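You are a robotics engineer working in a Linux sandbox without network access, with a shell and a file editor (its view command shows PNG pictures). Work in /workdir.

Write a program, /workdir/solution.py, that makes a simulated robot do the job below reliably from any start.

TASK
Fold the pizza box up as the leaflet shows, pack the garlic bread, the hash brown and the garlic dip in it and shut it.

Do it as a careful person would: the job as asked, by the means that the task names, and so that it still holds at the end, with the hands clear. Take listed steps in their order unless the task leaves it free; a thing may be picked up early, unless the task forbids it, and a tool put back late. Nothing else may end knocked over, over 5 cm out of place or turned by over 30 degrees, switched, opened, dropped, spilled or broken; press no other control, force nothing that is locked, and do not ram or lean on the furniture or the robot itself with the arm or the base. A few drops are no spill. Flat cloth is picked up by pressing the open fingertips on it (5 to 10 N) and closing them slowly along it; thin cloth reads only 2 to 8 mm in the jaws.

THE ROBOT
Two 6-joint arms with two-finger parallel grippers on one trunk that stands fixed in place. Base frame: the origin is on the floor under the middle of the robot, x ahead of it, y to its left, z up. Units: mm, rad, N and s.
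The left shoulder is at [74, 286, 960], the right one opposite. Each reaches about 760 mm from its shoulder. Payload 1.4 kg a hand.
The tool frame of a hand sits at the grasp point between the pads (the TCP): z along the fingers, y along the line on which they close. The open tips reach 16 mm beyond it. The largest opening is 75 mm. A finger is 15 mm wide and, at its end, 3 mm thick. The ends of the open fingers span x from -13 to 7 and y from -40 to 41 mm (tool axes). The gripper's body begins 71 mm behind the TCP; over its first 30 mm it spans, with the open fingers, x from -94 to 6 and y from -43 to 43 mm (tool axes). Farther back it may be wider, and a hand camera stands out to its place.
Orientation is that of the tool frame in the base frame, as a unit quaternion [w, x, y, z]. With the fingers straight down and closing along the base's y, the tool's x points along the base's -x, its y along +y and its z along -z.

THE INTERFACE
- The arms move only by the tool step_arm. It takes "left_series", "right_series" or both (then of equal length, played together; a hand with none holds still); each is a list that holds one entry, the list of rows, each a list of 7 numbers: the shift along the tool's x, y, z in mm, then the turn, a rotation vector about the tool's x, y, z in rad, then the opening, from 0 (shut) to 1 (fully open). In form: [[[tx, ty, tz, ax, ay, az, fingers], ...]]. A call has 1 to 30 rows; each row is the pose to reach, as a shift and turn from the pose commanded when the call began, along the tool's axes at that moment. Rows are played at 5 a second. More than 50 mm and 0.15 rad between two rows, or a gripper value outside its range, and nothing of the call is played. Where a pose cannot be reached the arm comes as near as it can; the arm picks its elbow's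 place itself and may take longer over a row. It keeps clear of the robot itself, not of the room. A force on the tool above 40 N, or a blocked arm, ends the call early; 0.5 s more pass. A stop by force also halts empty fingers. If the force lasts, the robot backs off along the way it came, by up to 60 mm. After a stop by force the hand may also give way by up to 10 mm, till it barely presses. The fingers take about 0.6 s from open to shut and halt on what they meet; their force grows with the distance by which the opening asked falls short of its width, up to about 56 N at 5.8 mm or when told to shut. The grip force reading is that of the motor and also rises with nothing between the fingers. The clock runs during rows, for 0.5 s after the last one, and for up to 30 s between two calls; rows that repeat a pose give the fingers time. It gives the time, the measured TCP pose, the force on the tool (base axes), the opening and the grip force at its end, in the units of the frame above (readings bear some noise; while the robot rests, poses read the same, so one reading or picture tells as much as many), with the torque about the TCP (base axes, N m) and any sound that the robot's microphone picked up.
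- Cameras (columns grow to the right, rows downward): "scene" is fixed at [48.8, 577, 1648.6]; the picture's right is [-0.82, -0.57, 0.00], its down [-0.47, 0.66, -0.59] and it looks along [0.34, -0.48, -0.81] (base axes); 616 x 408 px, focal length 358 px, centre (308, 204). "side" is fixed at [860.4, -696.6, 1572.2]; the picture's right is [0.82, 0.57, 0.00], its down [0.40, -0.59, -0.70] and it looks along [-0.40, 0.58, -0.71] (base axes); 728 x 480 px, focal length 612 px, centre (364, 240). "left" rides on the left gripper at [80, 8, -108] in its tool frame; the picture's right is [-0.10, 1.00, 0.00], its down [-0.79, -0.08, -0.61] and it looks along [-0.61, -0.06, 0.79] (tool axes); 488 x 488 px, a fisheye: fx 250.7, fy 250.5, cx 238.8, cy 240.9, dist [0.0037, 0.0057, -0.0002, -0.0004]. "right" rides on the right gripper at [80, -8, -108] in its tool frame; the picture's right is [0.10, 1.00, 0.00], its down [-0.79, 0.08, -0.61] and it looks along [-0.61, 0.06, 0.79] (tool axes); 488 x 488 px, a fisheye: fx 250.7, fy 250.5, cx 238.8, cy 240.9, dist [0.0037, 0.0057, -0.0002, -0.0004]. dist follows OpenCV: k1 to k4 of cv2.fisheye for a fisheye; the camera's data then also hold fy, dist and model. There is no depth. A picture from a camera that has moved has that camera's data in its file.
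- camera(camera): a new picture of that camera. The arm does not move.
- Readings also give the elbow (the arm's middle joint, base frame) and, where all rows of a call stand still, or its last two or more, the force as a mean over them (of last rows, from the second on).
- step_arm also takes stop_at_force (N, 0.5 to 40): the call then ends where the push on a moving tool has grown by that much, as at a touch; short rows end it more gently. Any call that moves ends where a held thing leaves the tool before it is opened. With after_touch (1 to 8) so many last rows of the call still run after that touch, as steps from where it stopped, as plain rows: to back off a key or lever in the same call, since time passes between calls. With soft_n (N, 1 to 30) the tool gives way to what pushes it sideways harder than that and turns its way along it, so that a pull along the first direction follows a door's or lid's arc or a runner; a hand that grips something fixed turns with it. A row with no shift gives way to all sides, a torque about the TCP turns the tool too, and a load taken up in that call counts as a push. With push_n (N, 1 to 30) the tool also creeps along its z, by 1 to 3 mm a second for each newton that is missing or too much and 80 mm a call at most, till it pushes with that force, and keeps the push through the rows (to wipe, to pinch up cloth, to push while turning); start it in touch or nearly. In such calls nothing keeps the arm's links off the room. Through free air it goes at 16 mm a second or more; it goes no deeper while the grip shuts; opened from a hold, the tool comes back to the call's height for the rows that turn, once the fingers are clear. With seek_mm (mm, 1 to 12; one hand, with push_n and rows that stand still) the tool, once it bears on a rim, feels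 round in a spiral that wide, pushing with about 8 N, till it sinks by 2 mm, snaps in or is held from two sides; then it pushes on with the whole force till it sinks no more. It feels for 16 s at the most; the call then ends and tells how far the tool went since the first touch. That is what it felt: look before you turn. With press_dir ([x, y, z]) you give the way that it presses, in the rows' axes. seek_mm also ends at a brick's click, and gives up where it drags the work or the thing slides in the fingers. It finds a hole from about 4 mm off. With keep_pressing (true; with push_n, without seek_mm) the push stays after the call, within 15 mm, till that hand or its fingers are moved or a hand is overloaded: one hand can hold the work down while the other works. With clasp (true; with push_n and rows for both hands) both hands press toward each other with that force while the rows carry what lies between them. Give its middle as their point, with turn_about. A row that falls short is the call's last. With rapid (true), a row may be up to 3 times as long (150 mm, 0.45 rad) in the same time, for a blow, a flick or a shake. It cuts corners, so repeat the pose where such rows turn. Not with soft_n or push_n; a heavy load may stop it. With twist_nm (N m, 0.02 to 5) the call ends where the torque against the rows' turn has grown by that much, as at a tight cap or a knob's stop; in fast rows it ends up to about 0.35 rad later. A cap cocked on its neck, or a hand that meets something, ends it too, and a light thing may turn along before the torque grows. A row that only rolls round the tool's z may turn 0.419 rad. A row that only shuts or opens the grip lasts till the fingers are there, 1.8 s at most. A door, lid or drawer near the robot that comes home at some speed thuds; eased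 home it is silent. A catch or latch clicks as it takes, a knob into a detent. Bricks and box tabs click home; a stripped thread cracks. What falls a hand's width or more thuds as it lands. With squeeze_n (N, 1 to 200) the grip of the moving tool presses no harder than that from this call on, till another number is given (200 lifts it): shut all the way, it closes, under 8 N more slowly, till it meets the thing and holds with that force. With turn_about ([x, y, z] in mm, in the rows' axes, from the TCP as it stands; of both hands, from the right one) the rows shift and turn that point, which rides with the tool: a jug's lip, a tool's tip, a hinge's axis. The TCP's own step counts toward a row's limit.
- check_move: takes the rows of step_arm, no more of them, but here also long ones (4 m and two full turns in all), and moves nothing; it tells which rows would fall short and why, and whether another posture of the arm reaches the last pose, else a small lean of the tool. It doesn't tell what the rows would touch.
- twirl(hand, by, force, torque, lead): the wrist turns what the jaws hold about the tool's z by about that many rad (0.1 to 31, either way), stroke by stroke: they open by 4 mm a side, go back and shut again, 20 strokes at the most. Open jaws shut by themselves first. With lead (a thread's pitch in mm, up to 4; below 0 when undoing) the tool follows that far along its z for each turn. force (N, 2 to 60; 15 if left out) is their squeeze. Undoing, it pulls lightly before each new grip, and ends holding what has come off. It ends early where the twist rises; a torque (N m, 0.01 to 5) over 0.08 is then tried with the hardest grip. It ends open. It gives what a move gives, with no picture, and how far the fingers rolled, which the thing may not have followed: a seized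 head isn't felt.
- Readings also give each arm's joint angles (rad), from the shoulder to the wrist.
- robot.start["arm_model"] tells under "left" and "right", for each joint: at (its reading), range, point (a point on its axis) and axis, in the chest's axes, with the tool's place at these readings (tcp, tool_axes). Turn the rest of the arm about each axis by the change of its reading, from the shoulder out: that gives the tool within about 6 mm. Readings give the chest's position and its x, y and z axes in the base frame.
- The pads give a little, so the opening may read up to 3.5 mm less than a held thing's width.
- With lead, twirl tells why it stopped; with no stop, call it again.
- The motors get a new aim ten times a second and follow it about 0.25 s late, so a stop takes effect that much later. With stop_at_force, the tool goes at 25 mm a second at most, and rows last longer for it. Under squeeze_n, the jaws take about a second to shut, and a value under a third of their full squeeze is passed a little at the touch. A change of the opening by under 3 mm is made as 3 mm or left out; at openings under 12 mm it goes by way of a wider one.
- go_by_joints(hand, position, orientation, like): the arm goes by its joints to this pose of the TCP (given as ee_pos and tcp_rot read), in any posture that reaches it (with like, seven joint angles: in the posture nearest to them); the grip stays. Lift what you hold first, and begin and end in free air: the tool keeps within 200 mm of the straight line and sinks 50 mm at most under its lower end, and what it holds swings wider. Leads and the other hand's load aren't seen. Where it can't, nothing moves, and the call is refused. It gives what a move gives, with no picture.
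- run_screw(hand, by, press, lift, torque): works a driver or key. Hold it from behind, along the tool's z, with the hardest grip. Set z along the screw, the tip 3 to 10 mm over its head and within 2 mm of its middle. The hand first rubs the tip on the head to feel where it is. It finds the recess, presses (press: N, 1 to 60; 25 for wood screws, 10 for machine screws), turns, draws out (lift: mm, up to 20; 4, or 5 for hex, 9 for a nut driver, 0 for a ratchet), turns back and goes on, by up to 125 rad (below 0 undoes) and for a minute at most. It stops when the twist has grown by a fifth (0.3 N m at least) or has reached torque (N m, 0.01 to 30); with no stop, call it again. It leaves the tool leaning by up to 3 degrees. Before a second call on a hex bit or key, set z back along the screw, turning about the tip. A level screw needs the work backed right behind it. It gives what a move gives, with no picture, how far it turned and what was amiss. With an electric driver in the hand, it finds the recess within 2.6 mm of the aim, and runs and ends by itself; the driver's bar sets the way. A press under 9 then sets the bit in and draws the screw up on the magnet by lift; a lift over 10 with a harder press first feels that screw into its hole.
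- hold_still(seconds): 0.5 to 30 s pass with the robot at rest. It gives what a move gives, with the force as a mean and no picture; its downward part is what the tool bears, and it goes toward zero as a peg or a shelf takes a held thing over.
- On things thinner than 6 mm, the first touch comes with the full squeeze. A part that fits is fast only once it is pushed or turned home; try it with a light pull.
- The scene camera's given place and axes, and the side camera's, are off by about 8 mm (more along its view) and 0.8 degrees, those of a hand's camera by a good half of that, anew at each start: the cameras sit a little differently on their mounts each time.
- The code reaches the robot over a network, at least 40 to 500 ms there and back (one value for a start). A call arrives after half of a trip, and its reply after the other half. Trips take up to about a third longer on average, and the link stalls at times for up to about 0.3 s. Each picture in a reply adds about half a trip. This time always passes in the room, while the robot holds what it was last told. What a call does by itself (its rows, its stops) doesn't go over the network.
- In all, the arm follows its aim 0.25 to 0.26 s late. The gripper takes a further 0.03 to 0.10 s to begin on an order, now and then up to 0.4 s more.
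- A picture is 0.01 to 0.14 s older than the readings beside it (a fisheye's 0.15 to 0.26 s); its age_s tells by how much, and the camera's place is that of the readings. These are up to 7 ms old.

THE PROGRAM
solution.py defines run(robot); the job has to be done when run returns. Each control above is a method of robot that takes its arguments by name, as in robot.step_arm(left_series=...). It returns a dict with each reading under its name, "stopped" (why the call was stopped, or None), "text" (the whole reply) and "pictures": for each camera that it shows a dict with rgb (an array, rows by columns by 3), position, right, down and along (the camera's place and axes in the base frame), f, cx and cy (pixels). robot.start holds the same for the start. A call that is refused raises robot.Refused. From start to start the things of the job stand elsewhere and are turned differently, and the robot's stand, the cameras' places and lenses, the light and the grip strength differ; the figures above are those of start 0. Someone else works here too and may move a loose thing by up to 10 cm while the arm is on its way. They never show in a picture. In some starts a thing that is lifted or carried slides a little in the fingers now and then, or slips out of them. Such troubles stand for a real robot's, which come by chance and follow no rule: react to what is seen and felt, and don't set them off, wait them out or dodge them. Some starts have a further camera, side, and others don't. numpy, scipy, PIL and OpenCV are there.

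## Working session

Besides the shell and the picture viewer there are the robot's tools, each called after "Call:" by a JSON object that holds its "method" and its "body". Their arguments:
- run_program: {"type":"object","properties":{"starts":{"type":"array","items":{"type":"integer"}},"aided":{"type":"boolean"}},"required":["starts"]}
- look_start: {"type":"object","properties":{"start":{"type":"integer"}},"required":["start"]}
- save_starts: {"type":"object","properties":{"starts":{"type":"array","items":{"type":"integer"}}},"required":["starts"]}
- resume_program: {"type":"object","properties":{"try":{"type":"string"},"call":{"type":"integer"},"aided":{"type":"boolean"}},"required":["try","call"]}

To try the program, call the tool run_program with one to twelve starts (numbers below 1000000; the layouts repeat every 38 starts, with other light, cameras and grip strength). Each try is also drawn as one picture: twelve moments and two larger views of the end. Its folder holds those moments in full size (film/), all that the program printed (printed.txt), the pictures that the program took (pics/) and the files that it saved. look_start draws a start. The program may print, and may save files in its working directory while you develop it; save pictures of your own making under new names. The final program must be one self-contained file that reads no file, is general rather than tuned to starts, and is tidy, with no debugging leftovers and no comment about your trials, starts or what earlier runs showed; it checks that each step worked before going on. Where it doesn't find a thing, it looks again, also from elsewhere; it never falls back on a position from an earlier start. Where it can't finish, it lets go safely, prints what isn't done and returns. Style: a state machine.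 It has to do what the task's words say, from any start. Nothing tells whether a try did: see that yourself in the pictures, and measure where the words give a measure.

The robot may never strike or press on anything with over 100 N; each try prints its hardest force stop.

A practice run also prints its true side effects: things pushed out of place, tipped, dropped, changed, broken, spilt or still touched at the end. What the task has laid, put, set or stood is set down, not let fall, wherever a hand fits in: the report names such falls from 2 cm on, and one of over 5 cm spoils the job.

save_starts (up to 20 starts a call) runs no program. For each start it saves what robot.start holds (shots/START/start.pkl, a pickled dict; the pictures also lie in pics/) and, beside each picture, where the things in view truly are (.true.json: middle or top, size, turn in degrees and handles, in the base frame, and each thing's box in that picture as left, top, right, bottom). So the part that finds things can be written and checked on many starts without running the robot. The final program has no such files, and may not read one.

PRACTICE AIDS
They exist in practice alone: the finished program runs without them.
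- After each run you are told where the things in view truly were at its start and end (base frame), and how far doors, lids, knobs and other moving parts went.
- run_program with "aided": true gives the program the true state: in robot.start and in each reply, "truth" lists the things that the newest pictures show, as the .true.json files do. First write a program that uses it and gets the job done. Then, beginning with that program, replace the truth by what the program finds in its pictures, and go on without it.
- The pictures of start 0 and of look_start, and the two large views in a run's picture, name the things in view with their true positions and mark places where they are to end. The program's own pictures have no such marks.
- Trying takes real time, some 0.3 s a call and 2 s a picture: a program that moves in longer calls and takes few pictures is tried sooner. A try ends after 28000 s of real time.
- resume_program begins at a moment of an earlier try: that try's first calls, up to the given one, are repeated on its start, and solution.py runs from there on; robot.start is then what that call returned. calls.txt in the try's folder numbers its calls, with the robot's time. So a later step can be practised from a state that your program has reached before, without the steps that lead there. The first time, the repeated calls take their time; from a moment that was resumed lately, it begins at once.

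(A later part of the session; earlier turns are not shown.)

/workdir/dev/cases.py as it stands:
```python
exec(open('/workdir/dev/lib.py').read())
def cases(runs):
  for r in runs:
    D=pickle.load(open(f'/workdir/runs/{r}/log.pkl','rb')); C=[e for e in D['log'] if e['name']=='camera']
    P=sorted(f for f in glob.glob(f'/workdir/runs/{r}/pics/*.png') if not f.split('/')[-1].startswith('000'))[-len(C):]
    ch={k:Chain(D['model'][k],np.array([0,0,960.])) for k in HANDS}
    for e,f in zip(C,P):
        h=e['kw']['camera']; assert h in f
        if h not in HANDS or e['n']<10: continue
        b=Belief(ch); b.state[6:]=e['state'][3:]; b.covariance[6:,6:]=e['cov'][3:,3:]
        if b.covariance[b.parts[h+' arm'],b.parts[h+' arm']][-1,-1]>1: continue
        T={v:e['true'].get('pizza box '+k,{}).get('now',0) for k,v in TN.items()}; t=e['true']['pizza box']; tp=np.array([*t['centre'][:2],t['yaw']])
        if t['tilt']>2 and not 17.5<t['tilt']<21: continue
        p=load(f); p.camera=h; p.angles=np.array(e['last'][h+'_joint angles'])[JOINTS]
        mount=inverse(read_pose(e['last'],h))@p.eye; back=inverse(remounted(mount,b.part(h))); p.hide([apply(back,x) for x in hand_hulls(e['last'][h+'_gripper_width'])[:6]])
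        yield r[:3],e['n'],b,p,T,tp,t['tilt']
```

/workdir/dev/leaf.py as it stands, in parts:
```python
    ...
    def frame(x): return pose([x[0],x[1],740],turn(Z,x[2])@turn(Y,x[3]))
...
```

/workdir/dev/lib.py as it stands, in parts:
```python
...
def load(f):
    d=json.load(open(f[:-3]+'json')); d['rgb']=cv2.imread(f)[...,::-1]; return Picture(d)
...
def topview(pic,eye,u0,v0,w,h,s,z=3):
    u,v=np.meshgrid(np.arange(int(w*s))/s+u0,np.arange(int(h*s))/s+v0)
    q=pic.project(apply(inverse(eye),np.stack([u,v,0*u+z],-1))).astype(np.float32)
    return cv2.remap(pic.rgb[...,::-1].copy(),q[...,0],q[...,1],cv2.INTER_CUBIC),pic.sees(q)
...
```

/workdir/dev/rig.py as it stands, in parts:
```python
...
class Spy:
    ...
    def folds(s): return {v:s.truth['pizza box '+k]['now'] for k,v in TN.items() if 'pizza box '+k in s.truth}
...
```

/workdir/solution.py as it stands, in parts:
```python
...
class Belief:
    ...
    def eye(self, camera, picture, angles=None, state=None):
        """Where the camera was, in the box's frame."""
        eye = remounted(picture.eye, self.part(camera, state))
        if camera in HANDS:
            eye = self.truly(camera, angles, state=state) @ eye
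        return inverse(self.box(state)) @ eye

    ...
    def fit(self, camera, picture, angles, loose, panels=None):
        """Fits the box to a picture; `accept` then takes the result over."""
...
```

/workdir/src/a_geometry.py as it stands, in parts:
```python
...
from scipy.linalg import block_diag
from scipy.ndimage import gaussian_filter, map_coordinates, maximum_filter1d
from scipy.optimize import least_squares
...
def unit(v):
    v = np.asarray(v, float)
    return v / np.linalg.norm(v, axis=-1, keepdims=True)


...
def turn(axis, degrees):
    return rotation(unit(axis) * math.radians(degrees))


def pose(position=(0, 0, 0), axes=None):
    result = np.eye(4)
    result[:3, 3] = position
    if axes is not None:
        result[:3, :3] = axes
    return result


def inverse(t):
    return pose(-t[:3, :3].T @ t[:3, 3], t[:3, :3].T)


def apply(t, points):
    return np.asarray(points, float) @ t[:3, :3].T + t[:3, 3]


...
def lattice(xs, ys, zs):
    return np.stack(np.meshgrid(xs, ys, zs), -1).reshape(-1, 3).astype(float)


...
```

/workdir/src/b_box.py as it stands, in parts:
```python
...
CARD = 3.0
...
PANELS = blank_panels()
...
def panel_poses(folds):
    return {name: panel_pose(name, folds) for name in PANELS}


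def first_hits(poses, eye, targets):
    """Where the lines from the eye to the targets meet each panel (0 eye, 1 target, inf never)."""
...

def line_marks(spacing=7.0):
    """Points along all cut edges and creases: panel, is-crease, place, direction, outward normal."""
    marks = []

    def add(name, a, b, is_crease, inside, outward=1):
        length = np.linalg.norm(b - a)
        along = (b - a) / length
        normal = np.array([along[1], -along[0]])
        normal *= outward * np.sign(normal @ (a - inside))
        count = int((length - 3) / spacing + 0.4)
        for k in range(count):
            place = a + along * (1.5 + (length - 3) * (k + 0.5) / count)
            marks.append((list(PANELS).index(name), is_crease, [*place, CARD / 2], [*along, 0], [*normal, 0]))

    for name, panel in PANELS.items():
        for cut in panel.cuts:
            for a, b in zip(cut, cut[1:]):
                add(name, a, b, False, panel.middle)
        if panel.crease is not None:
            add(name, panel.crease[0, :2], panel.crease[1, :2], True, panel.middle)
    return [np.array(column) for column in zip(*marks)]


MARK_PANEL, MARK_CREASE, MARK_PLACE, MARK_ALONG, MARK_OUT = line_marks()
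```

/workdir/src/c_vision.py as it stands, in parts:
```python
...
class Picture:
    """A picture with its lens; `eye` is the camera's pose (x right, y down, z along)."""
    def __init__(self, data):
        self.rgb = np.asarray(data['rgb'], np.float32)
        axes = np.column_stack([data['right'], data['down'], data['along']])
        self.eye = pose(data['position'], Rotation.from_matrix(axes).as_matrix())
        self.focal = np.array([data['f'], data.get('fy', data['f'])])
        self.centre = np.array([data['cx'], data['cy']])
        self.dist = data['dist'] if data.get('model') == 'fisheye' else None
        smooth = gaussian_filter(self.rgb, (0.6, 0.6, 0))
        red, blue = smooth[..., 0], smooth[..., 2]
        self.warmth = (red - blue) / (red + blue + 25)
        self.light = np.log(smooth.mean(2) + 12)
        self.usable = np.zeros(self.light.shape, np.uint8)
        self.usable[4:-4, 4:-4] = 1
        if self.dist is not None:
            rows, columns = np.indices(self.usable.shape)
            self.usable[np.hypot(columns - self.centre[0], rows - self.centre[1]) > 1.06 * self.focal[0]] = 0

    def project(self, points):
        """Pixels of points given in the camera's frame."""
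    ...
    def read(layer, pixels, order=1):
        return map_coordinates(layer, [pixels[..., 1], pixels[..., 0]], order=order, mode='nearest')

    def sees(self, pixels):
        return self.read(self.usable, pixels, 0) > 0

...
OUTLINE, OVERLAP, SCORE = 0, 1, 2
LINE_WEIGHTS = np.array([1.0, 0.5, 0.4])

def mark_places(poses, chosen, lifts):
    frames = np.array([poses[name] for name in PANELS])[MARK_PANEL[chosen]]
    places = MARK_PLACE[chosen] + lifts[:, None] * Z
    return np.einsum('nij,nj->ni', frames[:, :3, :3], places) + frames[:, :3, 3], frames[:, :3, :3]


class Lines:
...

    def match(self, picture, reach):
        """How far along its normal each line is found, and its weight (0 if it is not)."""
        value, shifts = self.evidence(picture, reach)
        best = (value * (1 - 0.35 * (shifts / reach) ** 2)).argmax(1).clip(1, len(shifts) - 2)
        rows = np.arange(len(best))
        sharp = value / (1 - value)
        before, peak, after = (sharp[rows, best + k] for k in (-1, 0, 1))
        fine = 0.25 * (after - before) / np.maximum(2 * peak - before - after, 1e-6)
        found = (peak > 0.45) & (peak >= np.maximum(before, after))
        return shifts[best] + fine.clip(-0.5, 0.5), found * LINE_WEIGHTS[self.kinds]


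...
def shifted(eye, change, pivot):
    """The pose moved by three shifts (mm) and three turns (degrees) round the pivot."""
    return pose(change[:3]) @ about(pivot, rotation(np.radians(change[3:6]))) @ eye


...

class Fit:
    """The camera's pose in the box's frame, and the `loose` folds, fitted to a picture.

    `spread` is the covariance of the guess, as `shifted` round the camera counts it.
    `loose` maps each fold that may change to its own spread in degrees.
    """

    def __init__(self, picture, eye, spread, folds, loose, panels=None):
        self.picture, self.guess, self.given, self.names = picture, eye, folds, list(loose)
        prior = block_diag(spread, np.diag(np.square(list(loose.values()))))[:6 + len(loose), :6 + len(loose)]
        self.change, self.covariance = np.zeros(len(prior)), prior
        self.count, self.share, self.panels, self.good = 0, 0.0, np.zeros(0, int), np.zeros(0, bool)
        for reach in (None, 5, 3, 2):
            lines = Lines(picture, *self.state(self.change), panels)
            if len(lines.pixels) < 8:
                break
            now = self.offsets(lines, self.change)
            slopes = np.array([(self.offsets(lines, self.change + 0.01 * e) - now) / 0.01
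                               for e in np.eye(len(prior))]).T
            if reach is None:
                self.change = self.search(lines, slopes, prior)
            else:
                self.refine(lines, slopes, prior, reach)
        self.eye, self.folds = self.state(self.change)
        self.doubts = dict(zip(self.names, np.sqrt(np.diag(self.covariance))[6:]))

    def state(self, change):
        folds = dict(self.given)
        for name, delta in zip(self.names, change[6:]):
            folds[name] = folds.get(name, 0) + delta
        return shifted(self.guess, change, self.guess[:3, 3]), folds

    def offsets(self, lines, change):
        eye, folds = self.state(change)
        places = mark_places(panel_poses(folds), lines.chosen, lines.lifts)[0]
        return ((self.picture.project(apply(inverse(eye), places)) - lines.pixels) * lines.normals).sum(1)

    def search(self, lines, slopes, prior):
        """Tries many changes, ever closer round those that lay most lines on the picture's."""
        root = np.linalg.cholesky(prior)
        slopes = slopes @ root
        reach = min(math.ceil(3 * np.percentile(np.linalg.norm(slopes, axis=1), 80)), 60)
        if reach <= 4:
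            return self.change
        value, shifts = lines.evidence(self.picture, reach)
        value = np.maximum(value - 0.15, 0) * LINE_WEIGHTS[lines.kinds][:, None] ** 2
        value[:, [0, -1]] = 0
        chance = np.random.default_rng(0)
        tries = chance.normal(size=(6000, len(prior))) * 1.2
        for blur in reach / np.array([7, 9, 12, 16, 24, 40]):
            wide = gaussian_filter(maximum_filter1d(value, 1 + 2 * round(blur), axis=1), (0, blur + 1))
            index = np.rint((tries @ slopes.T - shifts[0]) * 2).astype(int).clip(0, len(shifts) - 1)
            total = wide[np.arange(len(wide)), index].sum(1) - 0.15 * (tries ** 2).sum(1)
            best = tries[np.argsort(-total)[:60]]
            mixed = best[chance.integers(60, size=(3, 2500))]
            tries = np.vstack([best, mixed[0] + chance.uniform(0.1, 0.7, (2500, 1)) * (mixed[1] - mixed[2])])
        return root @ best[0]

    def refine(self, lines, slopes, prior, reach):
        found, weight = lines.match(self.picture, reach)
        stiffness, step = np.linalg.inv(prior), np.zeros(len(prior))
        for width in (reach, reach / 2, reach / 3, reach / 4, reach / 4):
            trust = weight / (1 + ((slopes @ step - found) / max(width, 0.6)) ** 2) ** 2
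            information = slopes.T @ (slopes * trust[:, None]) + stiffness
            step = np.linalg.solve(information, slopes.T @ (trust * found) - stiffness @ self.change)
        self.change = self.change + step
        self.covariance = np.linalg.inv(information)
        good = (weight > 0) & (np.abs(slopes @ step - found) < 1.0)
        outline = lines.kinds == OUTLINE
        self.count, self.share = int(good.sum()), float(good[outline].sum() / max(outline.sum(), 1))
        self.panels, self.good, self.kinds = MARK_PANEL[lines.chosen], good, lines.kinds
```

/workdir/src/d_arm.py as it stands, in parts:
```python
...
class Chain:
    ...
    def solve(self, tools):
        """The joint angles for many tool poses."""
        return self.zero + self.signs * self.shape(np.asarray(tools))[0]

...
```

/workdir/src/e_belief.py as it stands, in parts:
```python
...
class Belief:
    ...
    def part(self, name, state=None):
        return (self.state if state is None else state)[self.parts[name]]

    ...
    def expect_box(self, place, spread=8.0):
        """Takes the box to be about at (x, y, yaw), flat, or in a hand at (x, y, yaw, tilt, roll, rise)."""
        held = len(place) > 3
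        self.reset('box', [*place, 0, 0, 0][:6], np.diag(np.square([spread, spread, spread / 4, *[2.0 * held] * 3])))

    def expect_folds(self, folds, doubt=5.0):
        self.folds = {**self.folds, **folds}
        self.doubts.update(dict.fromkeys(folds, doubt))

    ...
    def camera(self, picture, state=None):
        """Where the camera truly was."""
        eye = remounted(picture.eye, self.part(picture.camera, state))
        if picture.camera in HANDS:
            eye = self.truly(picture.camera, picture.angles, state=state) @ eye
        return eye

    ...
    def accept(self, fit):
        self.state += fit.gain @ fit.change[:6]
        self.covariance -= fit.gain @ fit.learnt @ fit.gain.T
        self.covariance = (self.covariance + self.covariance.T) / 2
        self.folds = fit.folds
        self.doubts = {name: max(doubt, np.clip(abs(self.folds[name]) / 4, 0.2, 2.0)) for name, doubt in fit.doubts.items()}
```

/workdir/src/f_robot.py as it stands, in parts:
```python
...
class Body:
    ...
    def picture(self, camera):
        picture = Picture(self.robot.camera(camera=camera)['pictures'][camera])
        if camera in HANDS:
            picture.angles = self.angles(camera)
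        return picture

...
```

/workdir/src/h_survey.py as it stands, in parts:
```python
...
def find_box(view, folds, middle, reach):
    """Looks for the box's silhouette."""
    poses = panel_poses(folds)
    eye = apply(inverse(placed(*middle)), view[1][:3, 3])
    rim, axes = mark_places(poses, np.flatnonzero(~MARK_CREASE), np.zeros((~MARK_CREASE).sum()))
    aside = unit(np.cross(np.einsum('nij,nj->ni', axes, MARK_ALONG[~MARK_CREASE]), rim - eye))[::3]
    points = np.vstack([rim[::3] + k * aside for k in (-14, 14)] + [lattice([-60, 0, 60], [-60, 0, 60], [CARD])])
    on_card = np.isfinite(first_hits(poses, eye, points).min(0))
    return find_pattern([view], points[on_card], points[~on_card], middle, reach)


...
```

View /workdir/view/a.png

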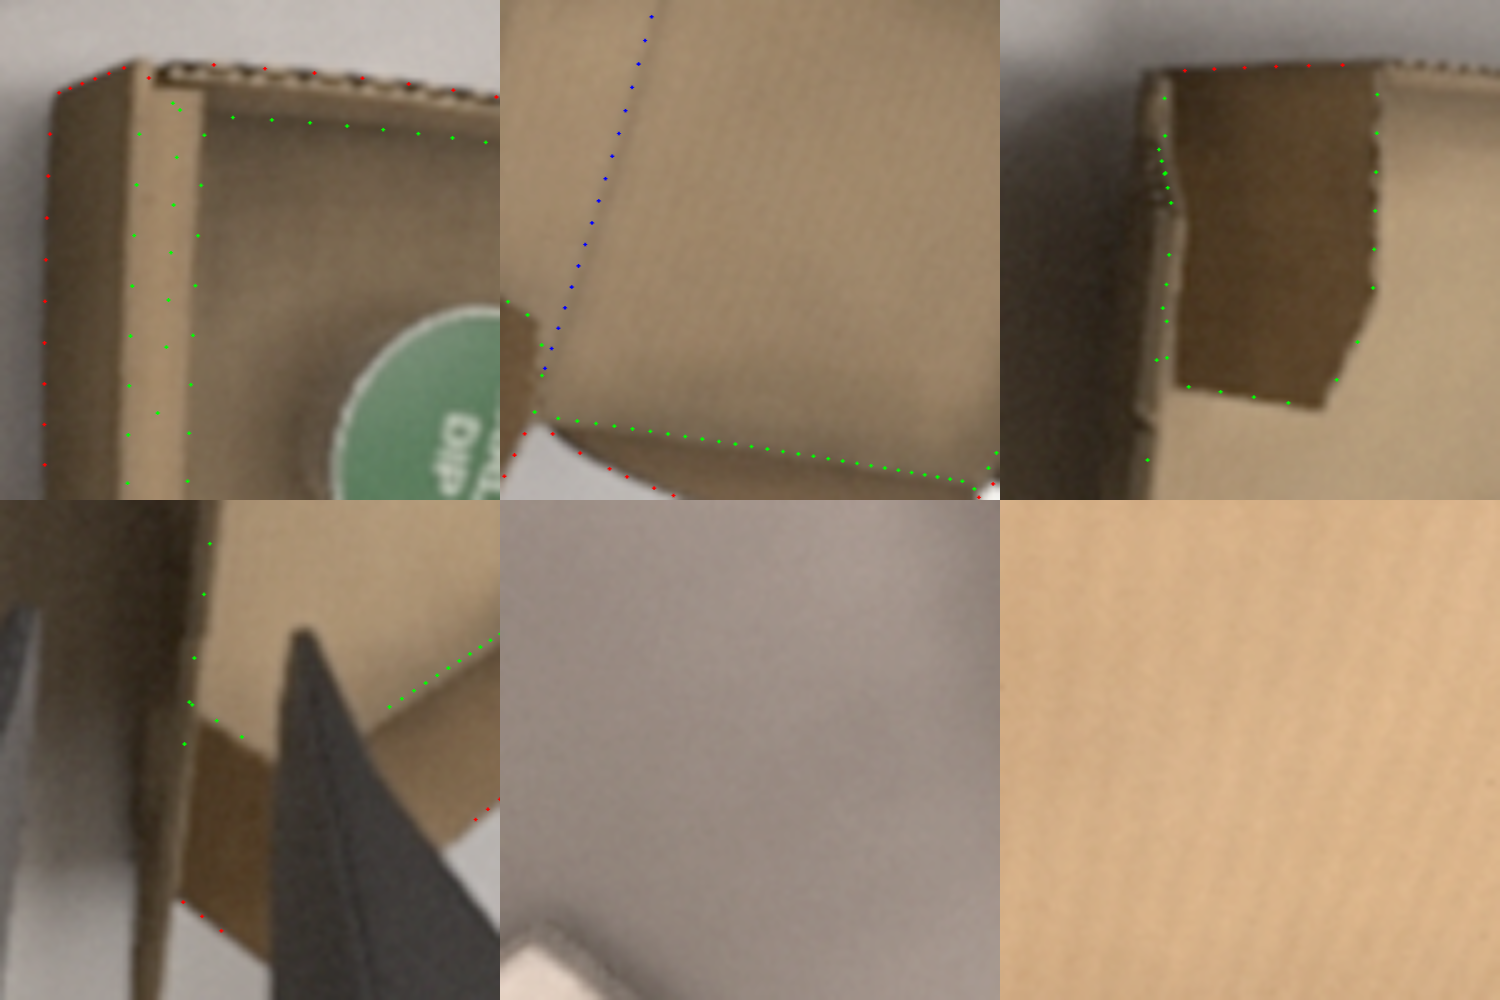

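```bash
cd /workdir; python3 - <<'P'
s=open('src/b_box.py').read()
a=s.index('def line_marks')
s=s[:a]+'''def line_marks(spacing=7.0):
    """Points along all cut edges and creases: panel, face, place, direction, outward normal.

    A crease shows on each face, -1 and 1; a cut edge, with face 0, shows where the card's outline is.
    """
    marks = []

    def add(name, a, b, face):
        length = np.linalg.norm(b - a)
        along = (b - a) / length
        normal = np.array([along[1], -along[0]])
        normal *= np.sign(normal @ (a - PANELS[name].middle))
        count = int((length - 3) / spacing + 0.4)
        for k in range(count):
            place = a + along * (1.5 + (length - 3) * (k + 0.5) / count)
            marks.append((list(PANELS).index(name), face, [*place, CARD / 2], [*along, 0], [*normal, 0]))

    for name, panel in PANELS.items():
        for cut in panel.cuts:
            for a, b in zip(cut, cut[1:]):
                add(name, a, b, 0)
        for face in (-1, 1) if panel.parent else ():
            add(name, *panel.crease[:, :2], face)
    return [np.array(column) for column in zip(*marks)]


MARK_PANEL, MARK_FACE, MARK_PLACE, MARK_ALONG, MARK_OUT = line_marks()
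'''
open('src/b_box.py','w').write(s)
s=open('src/c_vision.py').read()
a=s.index('def mark_places'); b=s.index('    def match(self')
s=s[:a]+'''def mark_places(folds, chosen, faces):
    """Where the marks lie on these faces of the folded box, and their panels' axes.  Creases are mitred."""
    panels = MARK_PANEL[chosen]
    frames = np.array(list(panel_poses(folds).values()))[panels]
    mitres = np.tan(np.radians([min(folds.get(name, 0), 130) for name in PANELS]) / 2)[panels] * MARK_FACE[chosen]
    places = MARK_PLACE[chosen] + CARD / 2 * (faces[:, None] * Z - mitres[:, None] * MARK_OUT[chosen])
    return np.einsum('nij,nj->ni', frames[:, :3, :3], places) + frames[:, :3, 3], frames[:, :3, :3]


class Lines:
    """The box's lines as a picture should show them, from the camera pose `eye` in the box's frame.

    An OUTLINE has card on its inner side only, an OVERLAP on both, a SCORE is an unfolded crease.
    """

    def __init__(self, picture, eye, folds):
        poses, every, source = panel_poses(folds), np.arange(len(MARK_PANEL)), eye[:3, 3]
        middle, axes = mark_places(folds, every, 0 * every)
        along, out = (np.einsum('nij,nj->ni', axes, way) for way in (MARK_ALONG, MARK_OUT))
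        sight, up, cut = unit(middle - source), axes[:, :, 2], MARK_FACE == 0
        aside = unit(np.cross(along, sight))
        aside *= np.sign((aside * out).sum(1))[:, None]
        faces = np.where(cut, np.sign((up * aside).sum(1)), MARK_FACE)
        places = mark_places(folds, every, faces)[0]
        hits = first_hits(poses, source, places + 0.4 * np.where(cut[:, None], aside, unit(places - middle)))
        hits[MARK_PANEL[cut], every[cut]] = np.inf
        inner, outer, far = (np.isfinite(first_hits(poses, source, places + k * aside).min(0)) for k in (-2, 2, 5))
        aside[outer & ~inner] *= -1
        flat = ~cut & (np.array([abs(folds.get(name, 0)) for name in PANELS])[MARK_PANEL] < 20)
        kinds = np.where(inner != outer, OUTLINE, np.where(flat, SCORE, OVERLAP))
        into = inverse(eye)
        pixels = picture.project(apply(into, places))
        tangents = picture.project(apply(into, places + along)) - pixels
        normals = unit(tangents)[:, ::-1] * [1, -1]
        normals *= np.sign((normals * (picture.project(apply(into, places + aside)) - pixels)).sum(1))[:, None]
        keep = ((hits.min(0) > 1) & picture.sees(pixels) & (np.linalg.norm(tangents, axis=1) > 0.15) & (outer == far)
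                & (inner | outer | cut) & ((kinds != SCORE) | (np.abs((up * sight).sum(1)) > 0.25)))
        self.chosen, self.faces, self.kinds = every[keep], faces[keep], kinds[keep]
        self.pixels, self.normals = pixels[keep], normals[keep]

    def evidence(self, picture, reach):
        """How much each line shows (0 to 1) when moved along its normal, and those shifts in pixels."""
        shifts = np.arange(-reach - 3, reach + 3.01, 0.5)
        tangents = self.normals[:, ::-1] * [1, -1]
        grid = (self.pixels[:, None, None] + shifts[None, :, None, None] * self.normals[:, None, None]
                + np.array([-2., 0, 2])[None, None, :, None] * tangents[:, None, None])
        warmth, grey = (picture.read(layer, grid).mean(2) for layer in (picture.warmth, picture.grey))
        level = uniform_filter1d(grey, 21, axis=1)[:, 6:-6]
        step = np.abs(grey[:, 4:-8] - grey[:, 8:-4]) / level / 0.10
        tint = np.maximum(warmth[:, 4:-8] - warmth[:, 8:-4], 0) / 0.07
        outline = np.hypot(tint, 0.5 * step) * np.interp(warmth[:, :-12] - warmth[:, 12:], [0, 0.08], [0.15, 1])
        score = (np.minimum(grey[:, :-12], grey[:, 12:]) - grey[:, 6:-6]) / level / 0.04
        by_card, beyond = (side > picture.card_warmth - 0.1 for side in (warmth[:, :-12], warmth[:, 12:]))
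        kinds = self.kinds[:, None]
        value = by_card * np.where(kinds == OUTLINE, outline, np.where(kinds == OVERLAP, step, score) * beyond)
        value = np.maximum(value, 0) * picture.sees(grid[:, 6:-6, 1])
        return value / (1 + value), shifts[6:-6]

'''+s[b:]
s=s.replace("        self.light = np.log(smooth.mean(2) + 12)\n","        self.grey = smooth.mean(2) + 12\n        self.light = np.log(self.grey)\n")
s=s.replace("folds, loose, panels=None):","folds, loose):").replace("*self.state(self.change), panels)","*self.state(self.change))")
s=s.replace("mark_places(panel_poses(folds), lines.chosen, lines.lifts)","mark_places(folds, lines.chosen, lines.faces)")
open('src/c_vision.py','w').write(s)
s=open('src/a_geometry.py').read().replace('maximum_filter1d','maximum_filter1d, uniform_filter1d'); open('src/a_geometry.py','w').write(s)
s=open('src/h_survey.py').read()
s=s.replace("""    rim, axes = mark_places(poses, np.flatnonzero(~MARK_CREASE), np.zeros((~MARK_CREASE).sum()))
    aside = unit(np.cross(np.einsum('nij,nj->ni', axes, MARK_ALONG[~MARK_CREASE]), rim - eye))[::3]
    points = np.vstack([rim[::3] + k * aside for k in (-14, 14)] + [lattice([-60, 0, 60], [-60, 0, 60], [CARD])])
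""","""    chosen = np.flatnonzero(MARK_FACE <= 0)[::3]
    rim, axes = mark_places(folds, chosen, 0 * chosen)
    aside = unit(np.cross(np.einsum('nij,nj->ni', axes, MARK_ALONG[chosen]), rim - eye))
    points = np.vstack([rim + k * aside for k in (-14, 14)])
""")
open('src/h_survey.py','w').write(s)
P
cat > dev/t_fit.py <<'E'
exec(open('/workdir/dev/cases.py').read())
sig=float(sys.argv[1]); verbose=len(sys.argv)>2
for a in os.environ.get('X','').split(';'): exec(a)
R='045_start35 045_start17 044_start35 051_start35 052_start35 057_start35 058_start35 059_start35 060_start35'.split(); rows=[]; FE={}; rng=np.random.default_rng(0)
for r,n,b,p,T,tp,tilt in cases(R):
    if (r,n) in(('057',164),('057',166),('058',166),('059',178)) or (r=='059' and n>221) or (r=='060' and 217<n<232): continue
    pl=tp+rng.normal(size=3)*[5,5,1.3]; b.expect_box([*pl,tilt,0,0] if tilt>2 else pl,7)
    for k,v in T.items():
        if abs(v)>3: b.expect_folds({k:v+rng.normal()*sig},sig*1.2)
    F=b.fit(p,b.folds); b.accept(F); err=b.part('box')[:3]-tp
    for k,v in T.items():
        if abs(v)>3 and F.doubts[k]<2: FE.setdefault(k,[]).append(F.folds[k]-v)
    bad={k:'%.0f±%.1f'%(F.folds[k]-v,F.doubts[k]) for k,v in T.items() if abs(F.folds[k]-v)>max(3,2.5*F.doubts[k])}
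    if verbose and (bad or abs(err).max()>2.5 or F.share<.5): print(r,n,p.camera[0],F.count,'%.2f %.2f'%(F.share,F.good.mean()),err,bad)
    rows.append((F.count,F.share,F.good.mean(),*err,p.camera=='left'))
rows=np.array(rows); np.set_printoptions(precision=2)
for m in (1,0): q=rows[rows[:,-1]==m]; print(len(q),q.mean(0)[:-1],q.std(0)[:-1])
print(' '.join('%s %d %.1f±%.1f;'%(k,len(v),np.mean(v),np.std(v)) for k,v in FE.items()))
E
python3 dev/t_fit.py 4 v | cut -c1-250
```

```text
045 26 l 186 0.75 0.74 [-0.2 -1.  -0.2] {'front ear+': '3±0.8'}
045 40 l 156 0.49 0.52 [ 1.9  0.5 -0.8] {'side+': '4±0.7'}
045 63 l 178 0.65 0.70 [ 0.2 -1.2  0. ] {'front ear-': '5±1.7'}
045 77 l 200 0.82 0.66 [-1.   0.9  0.4] {'side-': '8±1.8', 'front ear-': '9±2.2', 'front ear+': '6±1.8', 'back ear+': '4±0.7'}
045 84 l 261 0.69 0.62 [ 1.1  0.4 -0.1] {'side+': '3±1.1'}
045 90 r 233 0.58 0.57 [1.  2.9 0.2] {}
045 92 r 219 0.59 0.56 [1.3 2.8 0.1] {}
045 102 l 131 0.44 0.45 [-7.9  2.5 -0.3] {'side-': '10±0.5', 'side+': '-10±1.7', 'back ear+': '7±1.5'}
045 113 r 221 0.66 0.53 [ 3.9 -0.5 -0.3] {}
045 116 l 207 0.73 0.56 [-1.4  0.7 -0.3] {'front ear-': '-3±1.1'}
045 120 l 123 0.86 0.53 [ 0.8 -0.8  0.3] {'front ear+': '12±1.3'}
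045 122 l 191 0.77 0.66 [-0.   1.7  0.5] {'back ear+': '6±2.1'}
045 125 l 102 0.46 0.37 [-5.4 -2.1 -0.7] {'side-': '5±0.5', 'side+': '-4±1.2', 'front ear-': '6±1.4', 'front ear+': '-4±1.1'}
045 32 l 168 0.69 0.70 [-0.2 -0.6 -0.1] {'front ear+': '3±0.9'}
045 44 l 96 0.67 0.72 [-1.2 -2.7 -0.1] {}
045 46 l 182 0.76 0.60 [-1.5  0.6 -0.1] {'side-': '-4±1.2'}
045 62 l 72 0.36 0.31 [-4.2 -1.2  0.8] {'side-': '3±0.8', 'side+': '-6±2.0'}
045 76 l 209 0.57 0.60 [ 0.5 -1.1  0. ] {'front ear-': '-5±0.9'}
045 98 r 225 0.57 0.51 [ 3.4 -1.3 -0.1] {'back ear+': '-11±3.9'}
045 103 l 112 0.61 0.41 [-3.8  1.6 -0.3] {'side-': '4±0.6', 'front ear-': '4±1.0'}
045 106 l 137 0.62 0.49 [-2.8  0.8 -0. ] {'side-': '4±0.4', 'side+': '-4±1.2'}
044 27 l 186 0.82 0.63 [-0.7 -0.6  0.5] {'front ear+': '4±0.9'}
044 40 l 193 0.84 0.74 [-0.6 -0.1  0. ] {'front ear-': '6±1.4'}
051 117 r 179 0.52 0.47 [3.5 3.2 0. ] {}
051 122 r 184 0.63 0.53 [ 2.7  1.8 -0.3] {}
057 155 l 155 0.68 0.57 [-0.1 -2.1  0.6] {'front': '3±1.0'}
057 159 r 105 0.59 0.54 [0.  2.7 0.2] {}
058 155 l 152 0.54 0.54 [-0.5  0.1  0.7] {'front ear-': '7±1.3'}
058 160 r 69 0.40 0.31 [-0.9  2.1  0.3] {}
058 168 r 79 0.40 0.27 [-2.9 -0.1  0.7] {'wing-': '-8±2.0'}
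059 172 r 116 0.43 0.42 [ 1.3  0.2 -0.1] {}
059 180 r 127 0.43 0.41 [ 1.8 -1.1  0.1] {'side+': '8±1.1'}
059 185 l 123 0.53 0.55 [-0.1 -0.4  0.4] {'front': '-7±1.1'}
059 193 l 156 0.63 0.65 [-0.3 -3.5 -0.3] {'side+': '5±1.5', 'lid': '3±0.8'}
059 206 r 91 0.67 0.51 [ 0.3 -1.5 -0.2] {'back ear+': '6±2.4'}
059 210 r 35 0.63 0.55 [ 5.9  2.6 -0.4] {'front': '-6±1.1'}
059 213 r 121 0.66 0.46 [1.3 0.1 0.2] {'side-': '-3±0.9', 'front ear-': '4±1.4', 'front': '-12±0.3'}
059 217 r 130 0.70 0.52 [ 2.9  0.6 -0.3] {'front ear-': '-5±1.1', 'back ear+': '8±2.2'}
059 220 l 159 0.70 0.66 [-0.  -2.4 -0.4] {'side-': '-3±1.0'}
060 217 r 188 0.68 0.45 [ 2.8  0.  -0.1] {'front': '10±0.5'}
060 232 r 169 0.74 0.75 [ 1.2  2.3 -0.1] {'side+': '-7±2.2'}
060 238 r 170 0.76 0.69 [ 1.5  2.  -0.2] {'front ear-': '-6±1.1'}
75 [159.84   0.7    0.64  -0.41  -0.23   0.02] [47.53  0.1   0.1   1.49  1.19  0.35]
33 [139.39   0.62   0.52   0.97   1.07   0.07] [57.1   0.1   0.1   1.84  1.36  0.28]
front ear- 46 0.2±2.9; front ear+ 45 0.5±2.4; side- 62 0.3±2.4; side+ 76 0.1±2.2; back ear+ 28 0.3±1.9; back ear- 8 -0.2±2.0; front 24 -0.5±3.8; top 1 -2.6±0.0; back 14 0.4±1.5; lid 11 -0.6±1.9; wing- 5 -2.9±2.6; wing+ 2 0.3±0.8; flap 2 -1.1±0.4;
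```

```bash
cd /workdir; python3 - <<'P'
s=open('src/c_vision.py').read()
a=s.index('class Fit:')
s=s[:a]+'''class Fit:
    """The camera's pose in the box's frame, and the folds, fitted to a picture.

    `spread` is the covariance of the guess, as `shifted` round the camera counts it; `doubts` are those
    of the folds.  Which lines show depends on the folds, so the fit is begun from several guesses.
    """

    ATTEMPTS = 5

    def __init__(self, picture, eye, spread, folds, doubts):
        self.picture, self.guess, self.given = picture, eye, folds
        self.prior = block_diag(spread, np.diag([doubts[name] ** 2 for name in folds]))
        self.root, self.chance = np.linalg.cholesky(self.prior), np.random.default_rng(0)
        self.change, self.covariance = np.zeros(len(self.prior)), self.prior
        self.score, self.shown, self.found = -np.inf, np.zeros(len(PANELS)), np.zeros(len(PANELS))
        for attempt in range(self.ATTEMPTS):
            self.settle(self.root @ self.chance.normal(size=len(self.root)) if attempt % 2 else self.change)
        self.eye, self.folds = self.state(self.change)
        self.doubts = dict(zip(folds, np.sqrt(np.diag(self.covariance))[6:]))
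        self.count, self.share = self.found.sum(), self.found.sum() / max(self.shown.sum(), 1)

    def state(self, change):
        folds = {name: angle + delta for (name, angle), delta in zip(self.given.items(), change[6:])}
        return shifted(self.guess, change, self.guess[:3, 3]), folds

    def offsets(self, lines, change):
        eye, folds = self.state(change)
        places = mark_places(folds, lines.chosen, lines.faces)[0]
        return ((self.picture.project(apply(inverse(eye), places)) - lines.pixels) * lines.normals).sum(1)

    def settle(self, change):
        """Fits from this change on, and keeps the result if it is the best so far."""
        for reach in (None, 4, 2.5, 2):
            lines = Lines(self.picture, *self.state(change))
            if len(lines.pixels) < 8:
                return
            slopes = np.array([self.offsets(lines, change + 0.01 * e) / 0.01 for e in np.eye(len(change))]).T
            if reach is None:
                change = self.search(lines, slopes, change)
            else:
                change, covariance, agreement = self.refine(lines, slopes, change, reach)
        weights = LINE_WEIGHTS[lines.kinds]
        score = (agreement - 0.3) @ weights - 0.7 * np.square(np.linalg.solve(self.root, change)).sum()
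        if score > self.score:
            self.score, self.change, self.covariance = score, change, covariance
            self.shown, self.found = (np.bincount(MARK_PANEL[lines.chosen], part, len(PANELS))
                                      for part in (weights, weights * agreement))

    def search(self, lines, slopes, change):
        """Tries many changes, ever closer round those that lay most lines on the picture's."""
        origin, slopes = slopes @ change, slopes @ self.root
        reach = int(np.clip(np.percentile(3 * np.linalg.norm(slopes, axis=1) + np.abs(origin), 85), 5, 60))
        value, shifts = lines.evidence(self.picture, reach)
        value = np.maximum(value - 0.15, 0) * LINE_WEIGHTS[lines.kinds][:, None]
        value[:, [0, -1]] = 0
        tries = self.chance.normal(size=(3000, len(change))) * 1.2
        for blur in reach / np.array([7, 9, 12, 16, 24, 40, 60]):
            wide = gaussian_filter(maximum_filter1d(value, 1 + 2 * round(blur), axis=1), (0, blur + 1))
            index = np.rint((tries @ slopes.T - origin - shifts[0]) * 2).astype(int).clip(0, len(shifts) - 1)
            total = wide[np.arange(len(wide)), index].sum(1) - 0.15 * (tries ** 2).sum(1)
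            best = tries[np.argsort(-total)[:50]]
            mixed = best[self.chance.integers(50, size=(3, 1200))]
            tries = np.vstack([best, mixed[0] + self.chance.uniform(0.1, 0.7, (1200, 1)) * (mixed[1] - mixed[2])])
        return self.root @ best[0]

    def refine(self, lines, slopes, change, reach):
        """Robust least squares: the new change, its covariance, and how well each line agrees (0 to 1)."""
        found, weight = lines.match(self.picture, reach)
        stiffness, step = np.linalg.inv(self.prior), np.zeros(len(change))
        for width in (reach, reach / 2, reach / 3, reach / 4, reach / 4):
            trust = weight / (1 + ((slopes @ step - found) / max(width, 0.8)) ** 2) ** 2
            information = slopes.T @ (slopes * trust[:, None]) + stiffness
            step = np.linalg.solve(information, slopes.T @ (trust * found) - stiffness @ change)
        return change + step, np.linalg.inv(information), (weight > 0) / (1 + (slopes @ step - found) ** 4)
'''
open('src/c_vision.py','w').write(s)
s=open('dev/t_fit.py').read().replace('F.good.mean()','F.score/100'); open('dev/t_fit.py','w').write(s)
P
time python3 dev/t_fit.py 4 v | cut -c1-250
```

```text
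045 31 l 109.65144141189522 0.71 0.62 [0.6 0.3 0.6] {'front ear-': '3±0.8'}
045 40 l 101.50928052934906 0.54 0.41 [ 0.7  0.7 -0.5] {'side+': '4±0.6'}
045 63 l 112.87111778038835 0.71 0.61 [ 0.2 -1.1  0. ] {'front ear-': '5±1.7'}
045 70 l 148.2108302736939 0.68 0.79 [ 0.5 -1.7  0.4] {'front ear-': '-3±1.1'}
045 79 l 100.84419800494213 0.63 0.50 [-2.6 -0.4 -0.2] {}
045 84 l 190.18865956052616 0.68 1.00 [ 0.9  0.8 -0.1] {'side+': '4±1.1', 'front ear-': '4±1.5', 'front ear+': '5±1.5'}
045 90 r 156.72356478154944 0.58 0.73 [0.9 2.8 0.2] {}
045 92 r 146.07273475662205 0.59 0.68 [1.3 2.7 0. ] {'side-': '-5±0.5'}
045 113 r 169.54983044707956 0.61 0.81 [ 3.8 -0.4 -0.3] {'front ear-': '-4±1.7'}
045 116 l 141.74623077525618 0.62 0.70 [-0.6  1.  -0.2] {'back ear+': '10±3.0'}
045 120 l 94.55912034768879 0.63 0.48 [ 0.7 -0.8  0.3] {'front ear+': '15±1.0'}
045 125 l 127.51810700500363 0.68 0.67 [-0.9 -1.3 -0.4] {'front ear-': '3±0.8'}
045 32 l 108.07829381623722 0.70 0.60 [-0.2 -0.6 -0.1] {'front ear+': '3±0.9'}
045 44 l 58.79335273190723 0.73 0.34 [-1.2 -2.7 -0.1] {}
045 46 l 119.09158131809733 0.61 0.56 [-1.6  0.6 -0.1] {'side-': '-5±1.2'}
045 55 l 76.06358472867606 0.53 0.32 [ 2.8 -2.  -0.2] {}
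045 76 l 147.64313587539306 0.62 0.72 [ 0.5 -0.9 -0.1] {'side-': '-5±0.3', 'front ear+': '3±1.0'}
045 98 r 164.86388743037924 0.54 0.69 [ 3.4 -1.3 -0.1] {'side-': '-5±0.4', 'back ear+': '-10±3.6'}
045 100 r 133.43255134637698 0.53 0.57 [-1.2  2.5  0. ] {'front ear+': '-5±1.1'}
045 106 l 96.19031612659411 0.52 0.38 [-2.8  0.8 -0. ] {'side-': '5±0.4', 'side+': '-5±1.2'}
044 40 l 121.1857860726312 0.77 0.68 [-0.6 -0.1  0. ] {'front ear-': '6±1.4'}
051 117 r 144.9090813769675 0.51 0.53 [ 3.3  3.  -0.1] {}
052 124 l 122.49003693183221 0.75 0.70 [-0.5 -1.8 -0.6] {'front ear+': '8±2.0'}
052 129 r 110.0216171489094 0.48 0.39 [-0.6  1.8  0.8] {}
052 131 r 78.32677176964917 0.64 0.37 [ 0.2 -1.1  0.1] {'front ear-': '7±1.7'}
057 153 l 76.26527296909725 0.64 0.38 [2.8 3.2 0.4] {'side+': '5±1.7', 'front': '-4±0.8'}
057 159 r 82.49357942873684 0.56 0.37 [0.2 2.6 0.1] {}
058 160 r 92.3404230435538 0.47 0.32 [-1.7  1.1  0. ] {}
058 168 r 119.09342047488062 0.49 0.42 [ 2.3 -1.  -0.8] {'wing-': '-10±1.9'}
059 172 r 92.57438070999227 0.51 0.36 [ 0.9 -2.   0. ] {'lid': '6±1.4'}
059 180 r 114.97097403072385 0.48 0.41 [ 2.8  0.9 -0.1] {'side+': '6±1.1'}
059 185 l 82.00692788076762 0.54 0.32 [-0.1 -0.4  0.4] {'back ear+': '5±1.8', 'front': '-7±1.1'}
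059 193 l 112.3331908292748 0.64 0.57 [-0.  -3.7 -0.2] {'side+': '5±1.4'}
059 201 r 78.28205247985838 0.56 0.35 [-1.8  0.4 -0. ] {'front ear-': '-4±0.6'}
059 210 r 28.48624007515645 0.64 0.15 [ 6.1  3.5 -0.3] {'front': '-7±1.1'}
059 213 r 95.69650324443545 0.56 0.41 [1.3 0.4 0.1] {'side-': '-3±1.0'}
059 217 r 99.64420279532422 0.50 0.33 [ 2.2  1.6 -0.3] {'back ear+': '8±2.6', 'front': '-4±0.6'}
059 220 l 136.5260267870149 0.68 0.75 [-0.  -2.4 -0.4] {'side-': '-3±0.9'}
060 217 r 159.35152685468643 0.59 0.69 [ 1.7 -0.  -0.2] {'front ear+': '-5±1.5'}
060 235 r 119.88923925016547 0.69 0.65 [ 1.5  1.9 -0.2] {'front': '-3±0.6'}
75 [107.94   0.68   0.57  -0.13  -0.16   0.01] [28.05  0.07  0.17  0.93  1.17  0.32]
33 [109.27   0.59   0.49   1.09   0.97   0.02] [37.06  0.09  0.19  1.69  1.45  0.32]
front ear- 45 0.3±2.4; front ear+ 45 0.5±3.0; side- 65 -0.3±1.8; side+ 80 0.5±1.7; back ear+ 29 0.3±1.5; back ear- 8 -0.7±1.3; front 26 -1.1±2.3; top 2 0.4±3.3; back 18 0.4±1.6; lid 11 0.1±2.4; wing- 4 -3.6±3.8; wing+ 2 -0.7±0.3; flap 2 -1.3±0.5;
real	1m29.191s
user	2m36.694s
sys	0m0.271s
```

```bash
cd /workdir; cat > dev/t_wrong.py <<'E'
exec(open('/workdir/dev/cases.py').read())
R='045_start17 051_start35 057_start35 059_start35 060_start35'.split(); rng=np.random.default_rng(0); out=[]; k=0
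for r,n,b,p,T,tp,tilt in cases(R):
    k+=1
    if k%2 or tilt>2 or (r=='059' and n>221) or (r=='060' and 217<n<232): continue
    a=rng.uniform(0,6.3); d=rng.uniform(35,100); pl=tp+[d*np.cos(a),d*np.sin(a),rng.normal()*8]; b.expect_box(pl,7)
    for q,v in T.items():
        if abs(v)>3: b.expect_folds({q:v+rng.normal()*2},2.5)
    F=b.fit(p,b.folds); t0=time.time(); place,sc=find_box((p,b.camera(p)),b.folds,pl,(130,130,36)); dt=time.time()-t0; b.expect_box(place,8); G=b.fit(p,b.folds); b.accept(G)
    print(r,n,'%.0f wrong %.0f %.2f | find %.2f'%(d,F.count,F.share,sc),place-tp,'%.1fs %.0f %.2f'%(dt,G.count,G.share),b.part('box')[:3]-tp)
E
OMP_NUM_THREADS=1 python3 dev/t_wrong.py
```

```text
045 14 53 wrong 58 0.35 | find 0.45 [-1.8 -2.2 -0.2] 0.3s 120 0.72 [ 0.2 -1.3  0.4]
045 20 88 wrong 19 0.12 | find 0.46 [-6.6 -2.9 -2.4] 0.3s 121 0.74 [-0.2 -1.4 -0.2]
045 26 70 wrong 2 0.02 | find 0.31 [ 7.8 -7.9 -0.1] 0.3s 69 0.67 [-0.6  1.4 -0.3]
045 32 91 wrong 19 0.16 | find 0.43 [-3.3 -2.4 -0.4] 0.3s 110 0.72 [-0.4 -0.3 -0.1]
045 39 70 wrong 6 0.05 | find 0.31 [ 2.6 -2.5  2.6] 0.3s 63 0.59 [ 0.2 -1.5 -0.1]
045 46 77 wrong 42 0.24 | find 0.54 [-6.1 11.9  0.6] 0.3s 127 0.64 [-2.3  1.2 -0.2]
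045 55 80 wrong 19 0.12 | find 0.40 [ -6.  -19.2   3. ] 0.3s 75 0.52 [ 0.5 -2.  -0. ]
045 64 96 wrong 6 0.03 | find 0.51 [12.5  5.9 -0.1] 0.3s 121 0.63 [0.4 1.2 0.2]
045 71 50 wrong 6 0.05 | find 0.36 [ 2.9 -7.1 -4.3] 0.3s 74 0.64 [ 0.7 -0.3 -0.5]
045 78 57 wrong 92 0.51 | find 0.46 [-7.  -1.5 -2.8] 0.4s 122 0.67 [-0.6 -0.5 -0.1]
045 85 41 wrong 64 0.42 | find 0.47 [ -5.1 156.8  16.7] 0.3s 12 0.08 [ -2.  149.3  12.8]
045 96 76 wrong 26 0.11 | find 0.76 [-2.3 12.8  0.8] 0.3s 156 0.60 [-1.1  2.6  0.1]
045 100 67 wrong 46 0.19 | find 0.87 [-5.9 10.8  0.8] 0.3s 127 0.52 [-0.9  3.   0.1]
045 106 95 wrong 6 0.05 | find 0.50 [ 4.6  7.4 -1.2] 0.3s 116 0.59 [-0.6  1.  -0. ]
051 122 88 wrong 9 0.03 | find 0.70 [-1.  10.6 -1.4] 0.3s 150 0.61 [ 2.5  0.9 -0.4]
057 153 75 wrong 25 0.17 | find 0.42 [20.5 -6.6  5.1] 0.3s 77 0.65 [-2.4 -3.   0.5]
057 159 52 wrong 8 0.07 | find 0.54 [-87.7  55.8 -42.1] 0.3s 34 0.15 [-75.8  57.  -41.9]
057 166 59 wrong 10 0.08 | find 0.72 [-96.7  85.9 -30.8] 0.3s 24 0.09 [-87.6  91.7 -30.5]
059 185 77 wrong 12 0.09 | find 0.45 [ 0.1 -7.2  1.3] 0.3s 106 0.63 [ 0.  -1.1  0.5]
059 193 68 wrong 14 0.08 | find 0.44 [8.8 0.5 0.8] 0.3s 88 0.54 [ 0.1 -3.2 -0.4]
059 199 61 wrong 36 0.23 | find 0.47 [6.1 2.7 3.2] 0.3s 89 0.58 [ 1.3 -1.6 -0.2]
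059 203 48 wrong 23 0.33 | find 0.31 [ 16.2  -2.4 -13.6] 0.3s 2 0.04 [ 19.9   7.6 -12.5]
059 208 40 wrong 30 0.29 | find 0.37 [-0.4 40.6  0.4] 0.3s 60 0.53 [-1.3  0.3 -0. ]
059 213 99 wrong 7 0.04 | find 0.48 [-13.1  -3.9   1.9] 0.3s 82 0.47 [0.7 0.9 0.1]
059 217 92 wrong 48 0.37 | find 0.66 [10.3 -5.6 -0.8] 0.3s 129 0.55 [ 2.6 -2.  -0.3]
060 235 81 wrong 19 0.12 | find 0.87 [-0.3  2.  -0.6] 0.3s 115 0.55 [ 1.6  2.  -0.1]
```

```bash
cd /workdir; cat > dev/t_food.py <<'E'
exec(open('/workdir/dev/lib.py').read())
L=pickle.load(open('/workdir/dev/layouts.pkl','rb')); ims=[]
for n in range(0,38,3):
    st=pickle.load(open(f'/workdir/shots/{n}/start.pkl','rb')); c=L[n]['hash brown']['centre']; row=[]
    for cam in ('right','side','scene'):
        p=Picture(st['pictures'][cam]); I,ok=topview(p,p.eye,c[0]-170,c[1]-170,340,340,.55,770); row.append((I*ok[...,None]).clip(0,255).astype(np.uint8))
    ims.append(np.hstack(row))
cv2.imwrite('/workdir/view/a.png',grid(ims,3))
for n in range(38):
    l=L[n]
    if 'order board' in l:
        B=inverse(pose(l['order board']['centre'],turn(Z,l['order board']['yaw']))); print(n,l['order board']['size'],[(*apply(B,l[k]['centre'])[:2].round(),(l[k]['yaw']-l['order board']['yaw']+180)%360-180) for k in('garlic bread','hash brown','garlic dip')])
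E
python3 dev/t_food.py | sed 's/np.float64//g' | head -8
```

```text
1 [200.0, 280.0, 10.0] [((1.0), (86.0), 4.0), ((-9.0), (-5.0), -6.0), ((10.0), (-88.0), 12.0)]
2 [200.0, 280.0, 10.0] [((-0.0), (86.0), 4.0), ((-10.0), (-5.0), -6.0), ((10.0), (-87.0), 12.0)]
4 [200.0, 280.0, 10.0] [((-0.0), (84.0), 4.0), ((-10.0), (-5.0), -6.0), ((11.0), (-88.0), 12.0)]
5 [200.0, 280.0, 10.0] [((0.0), (85.0), 4.0), ((-10.0), (-5.0), -6.0), ((10.0), (-87.0), 12.0)]
7 [200.0, 280.0, 10.0] [((-0.0), (85.0), 4.0), ((-10.0), (-5.0), -6.0), ((10.0), (-89.0), 12.0)]
8 [200.0, 280.0, 10.0] [((-1.0), (85.0), 4.0), ((-10.0), (-5.0), -6.0), ((10.0), (-88.0), 12.0)]
10 [200.0, 280.0, 10.0] [((0.0), (85.0), 4.0), ((-10.0), (-5.0), -6.0), ((9.0), (-88.0), 12.0)]
11 [200.0, 280.0, 10.0] [((1.0), (85.0), 4.0), ((-10.0), (-5.0), -6.0), ((10.0), (-88.0), 12.0)]
```

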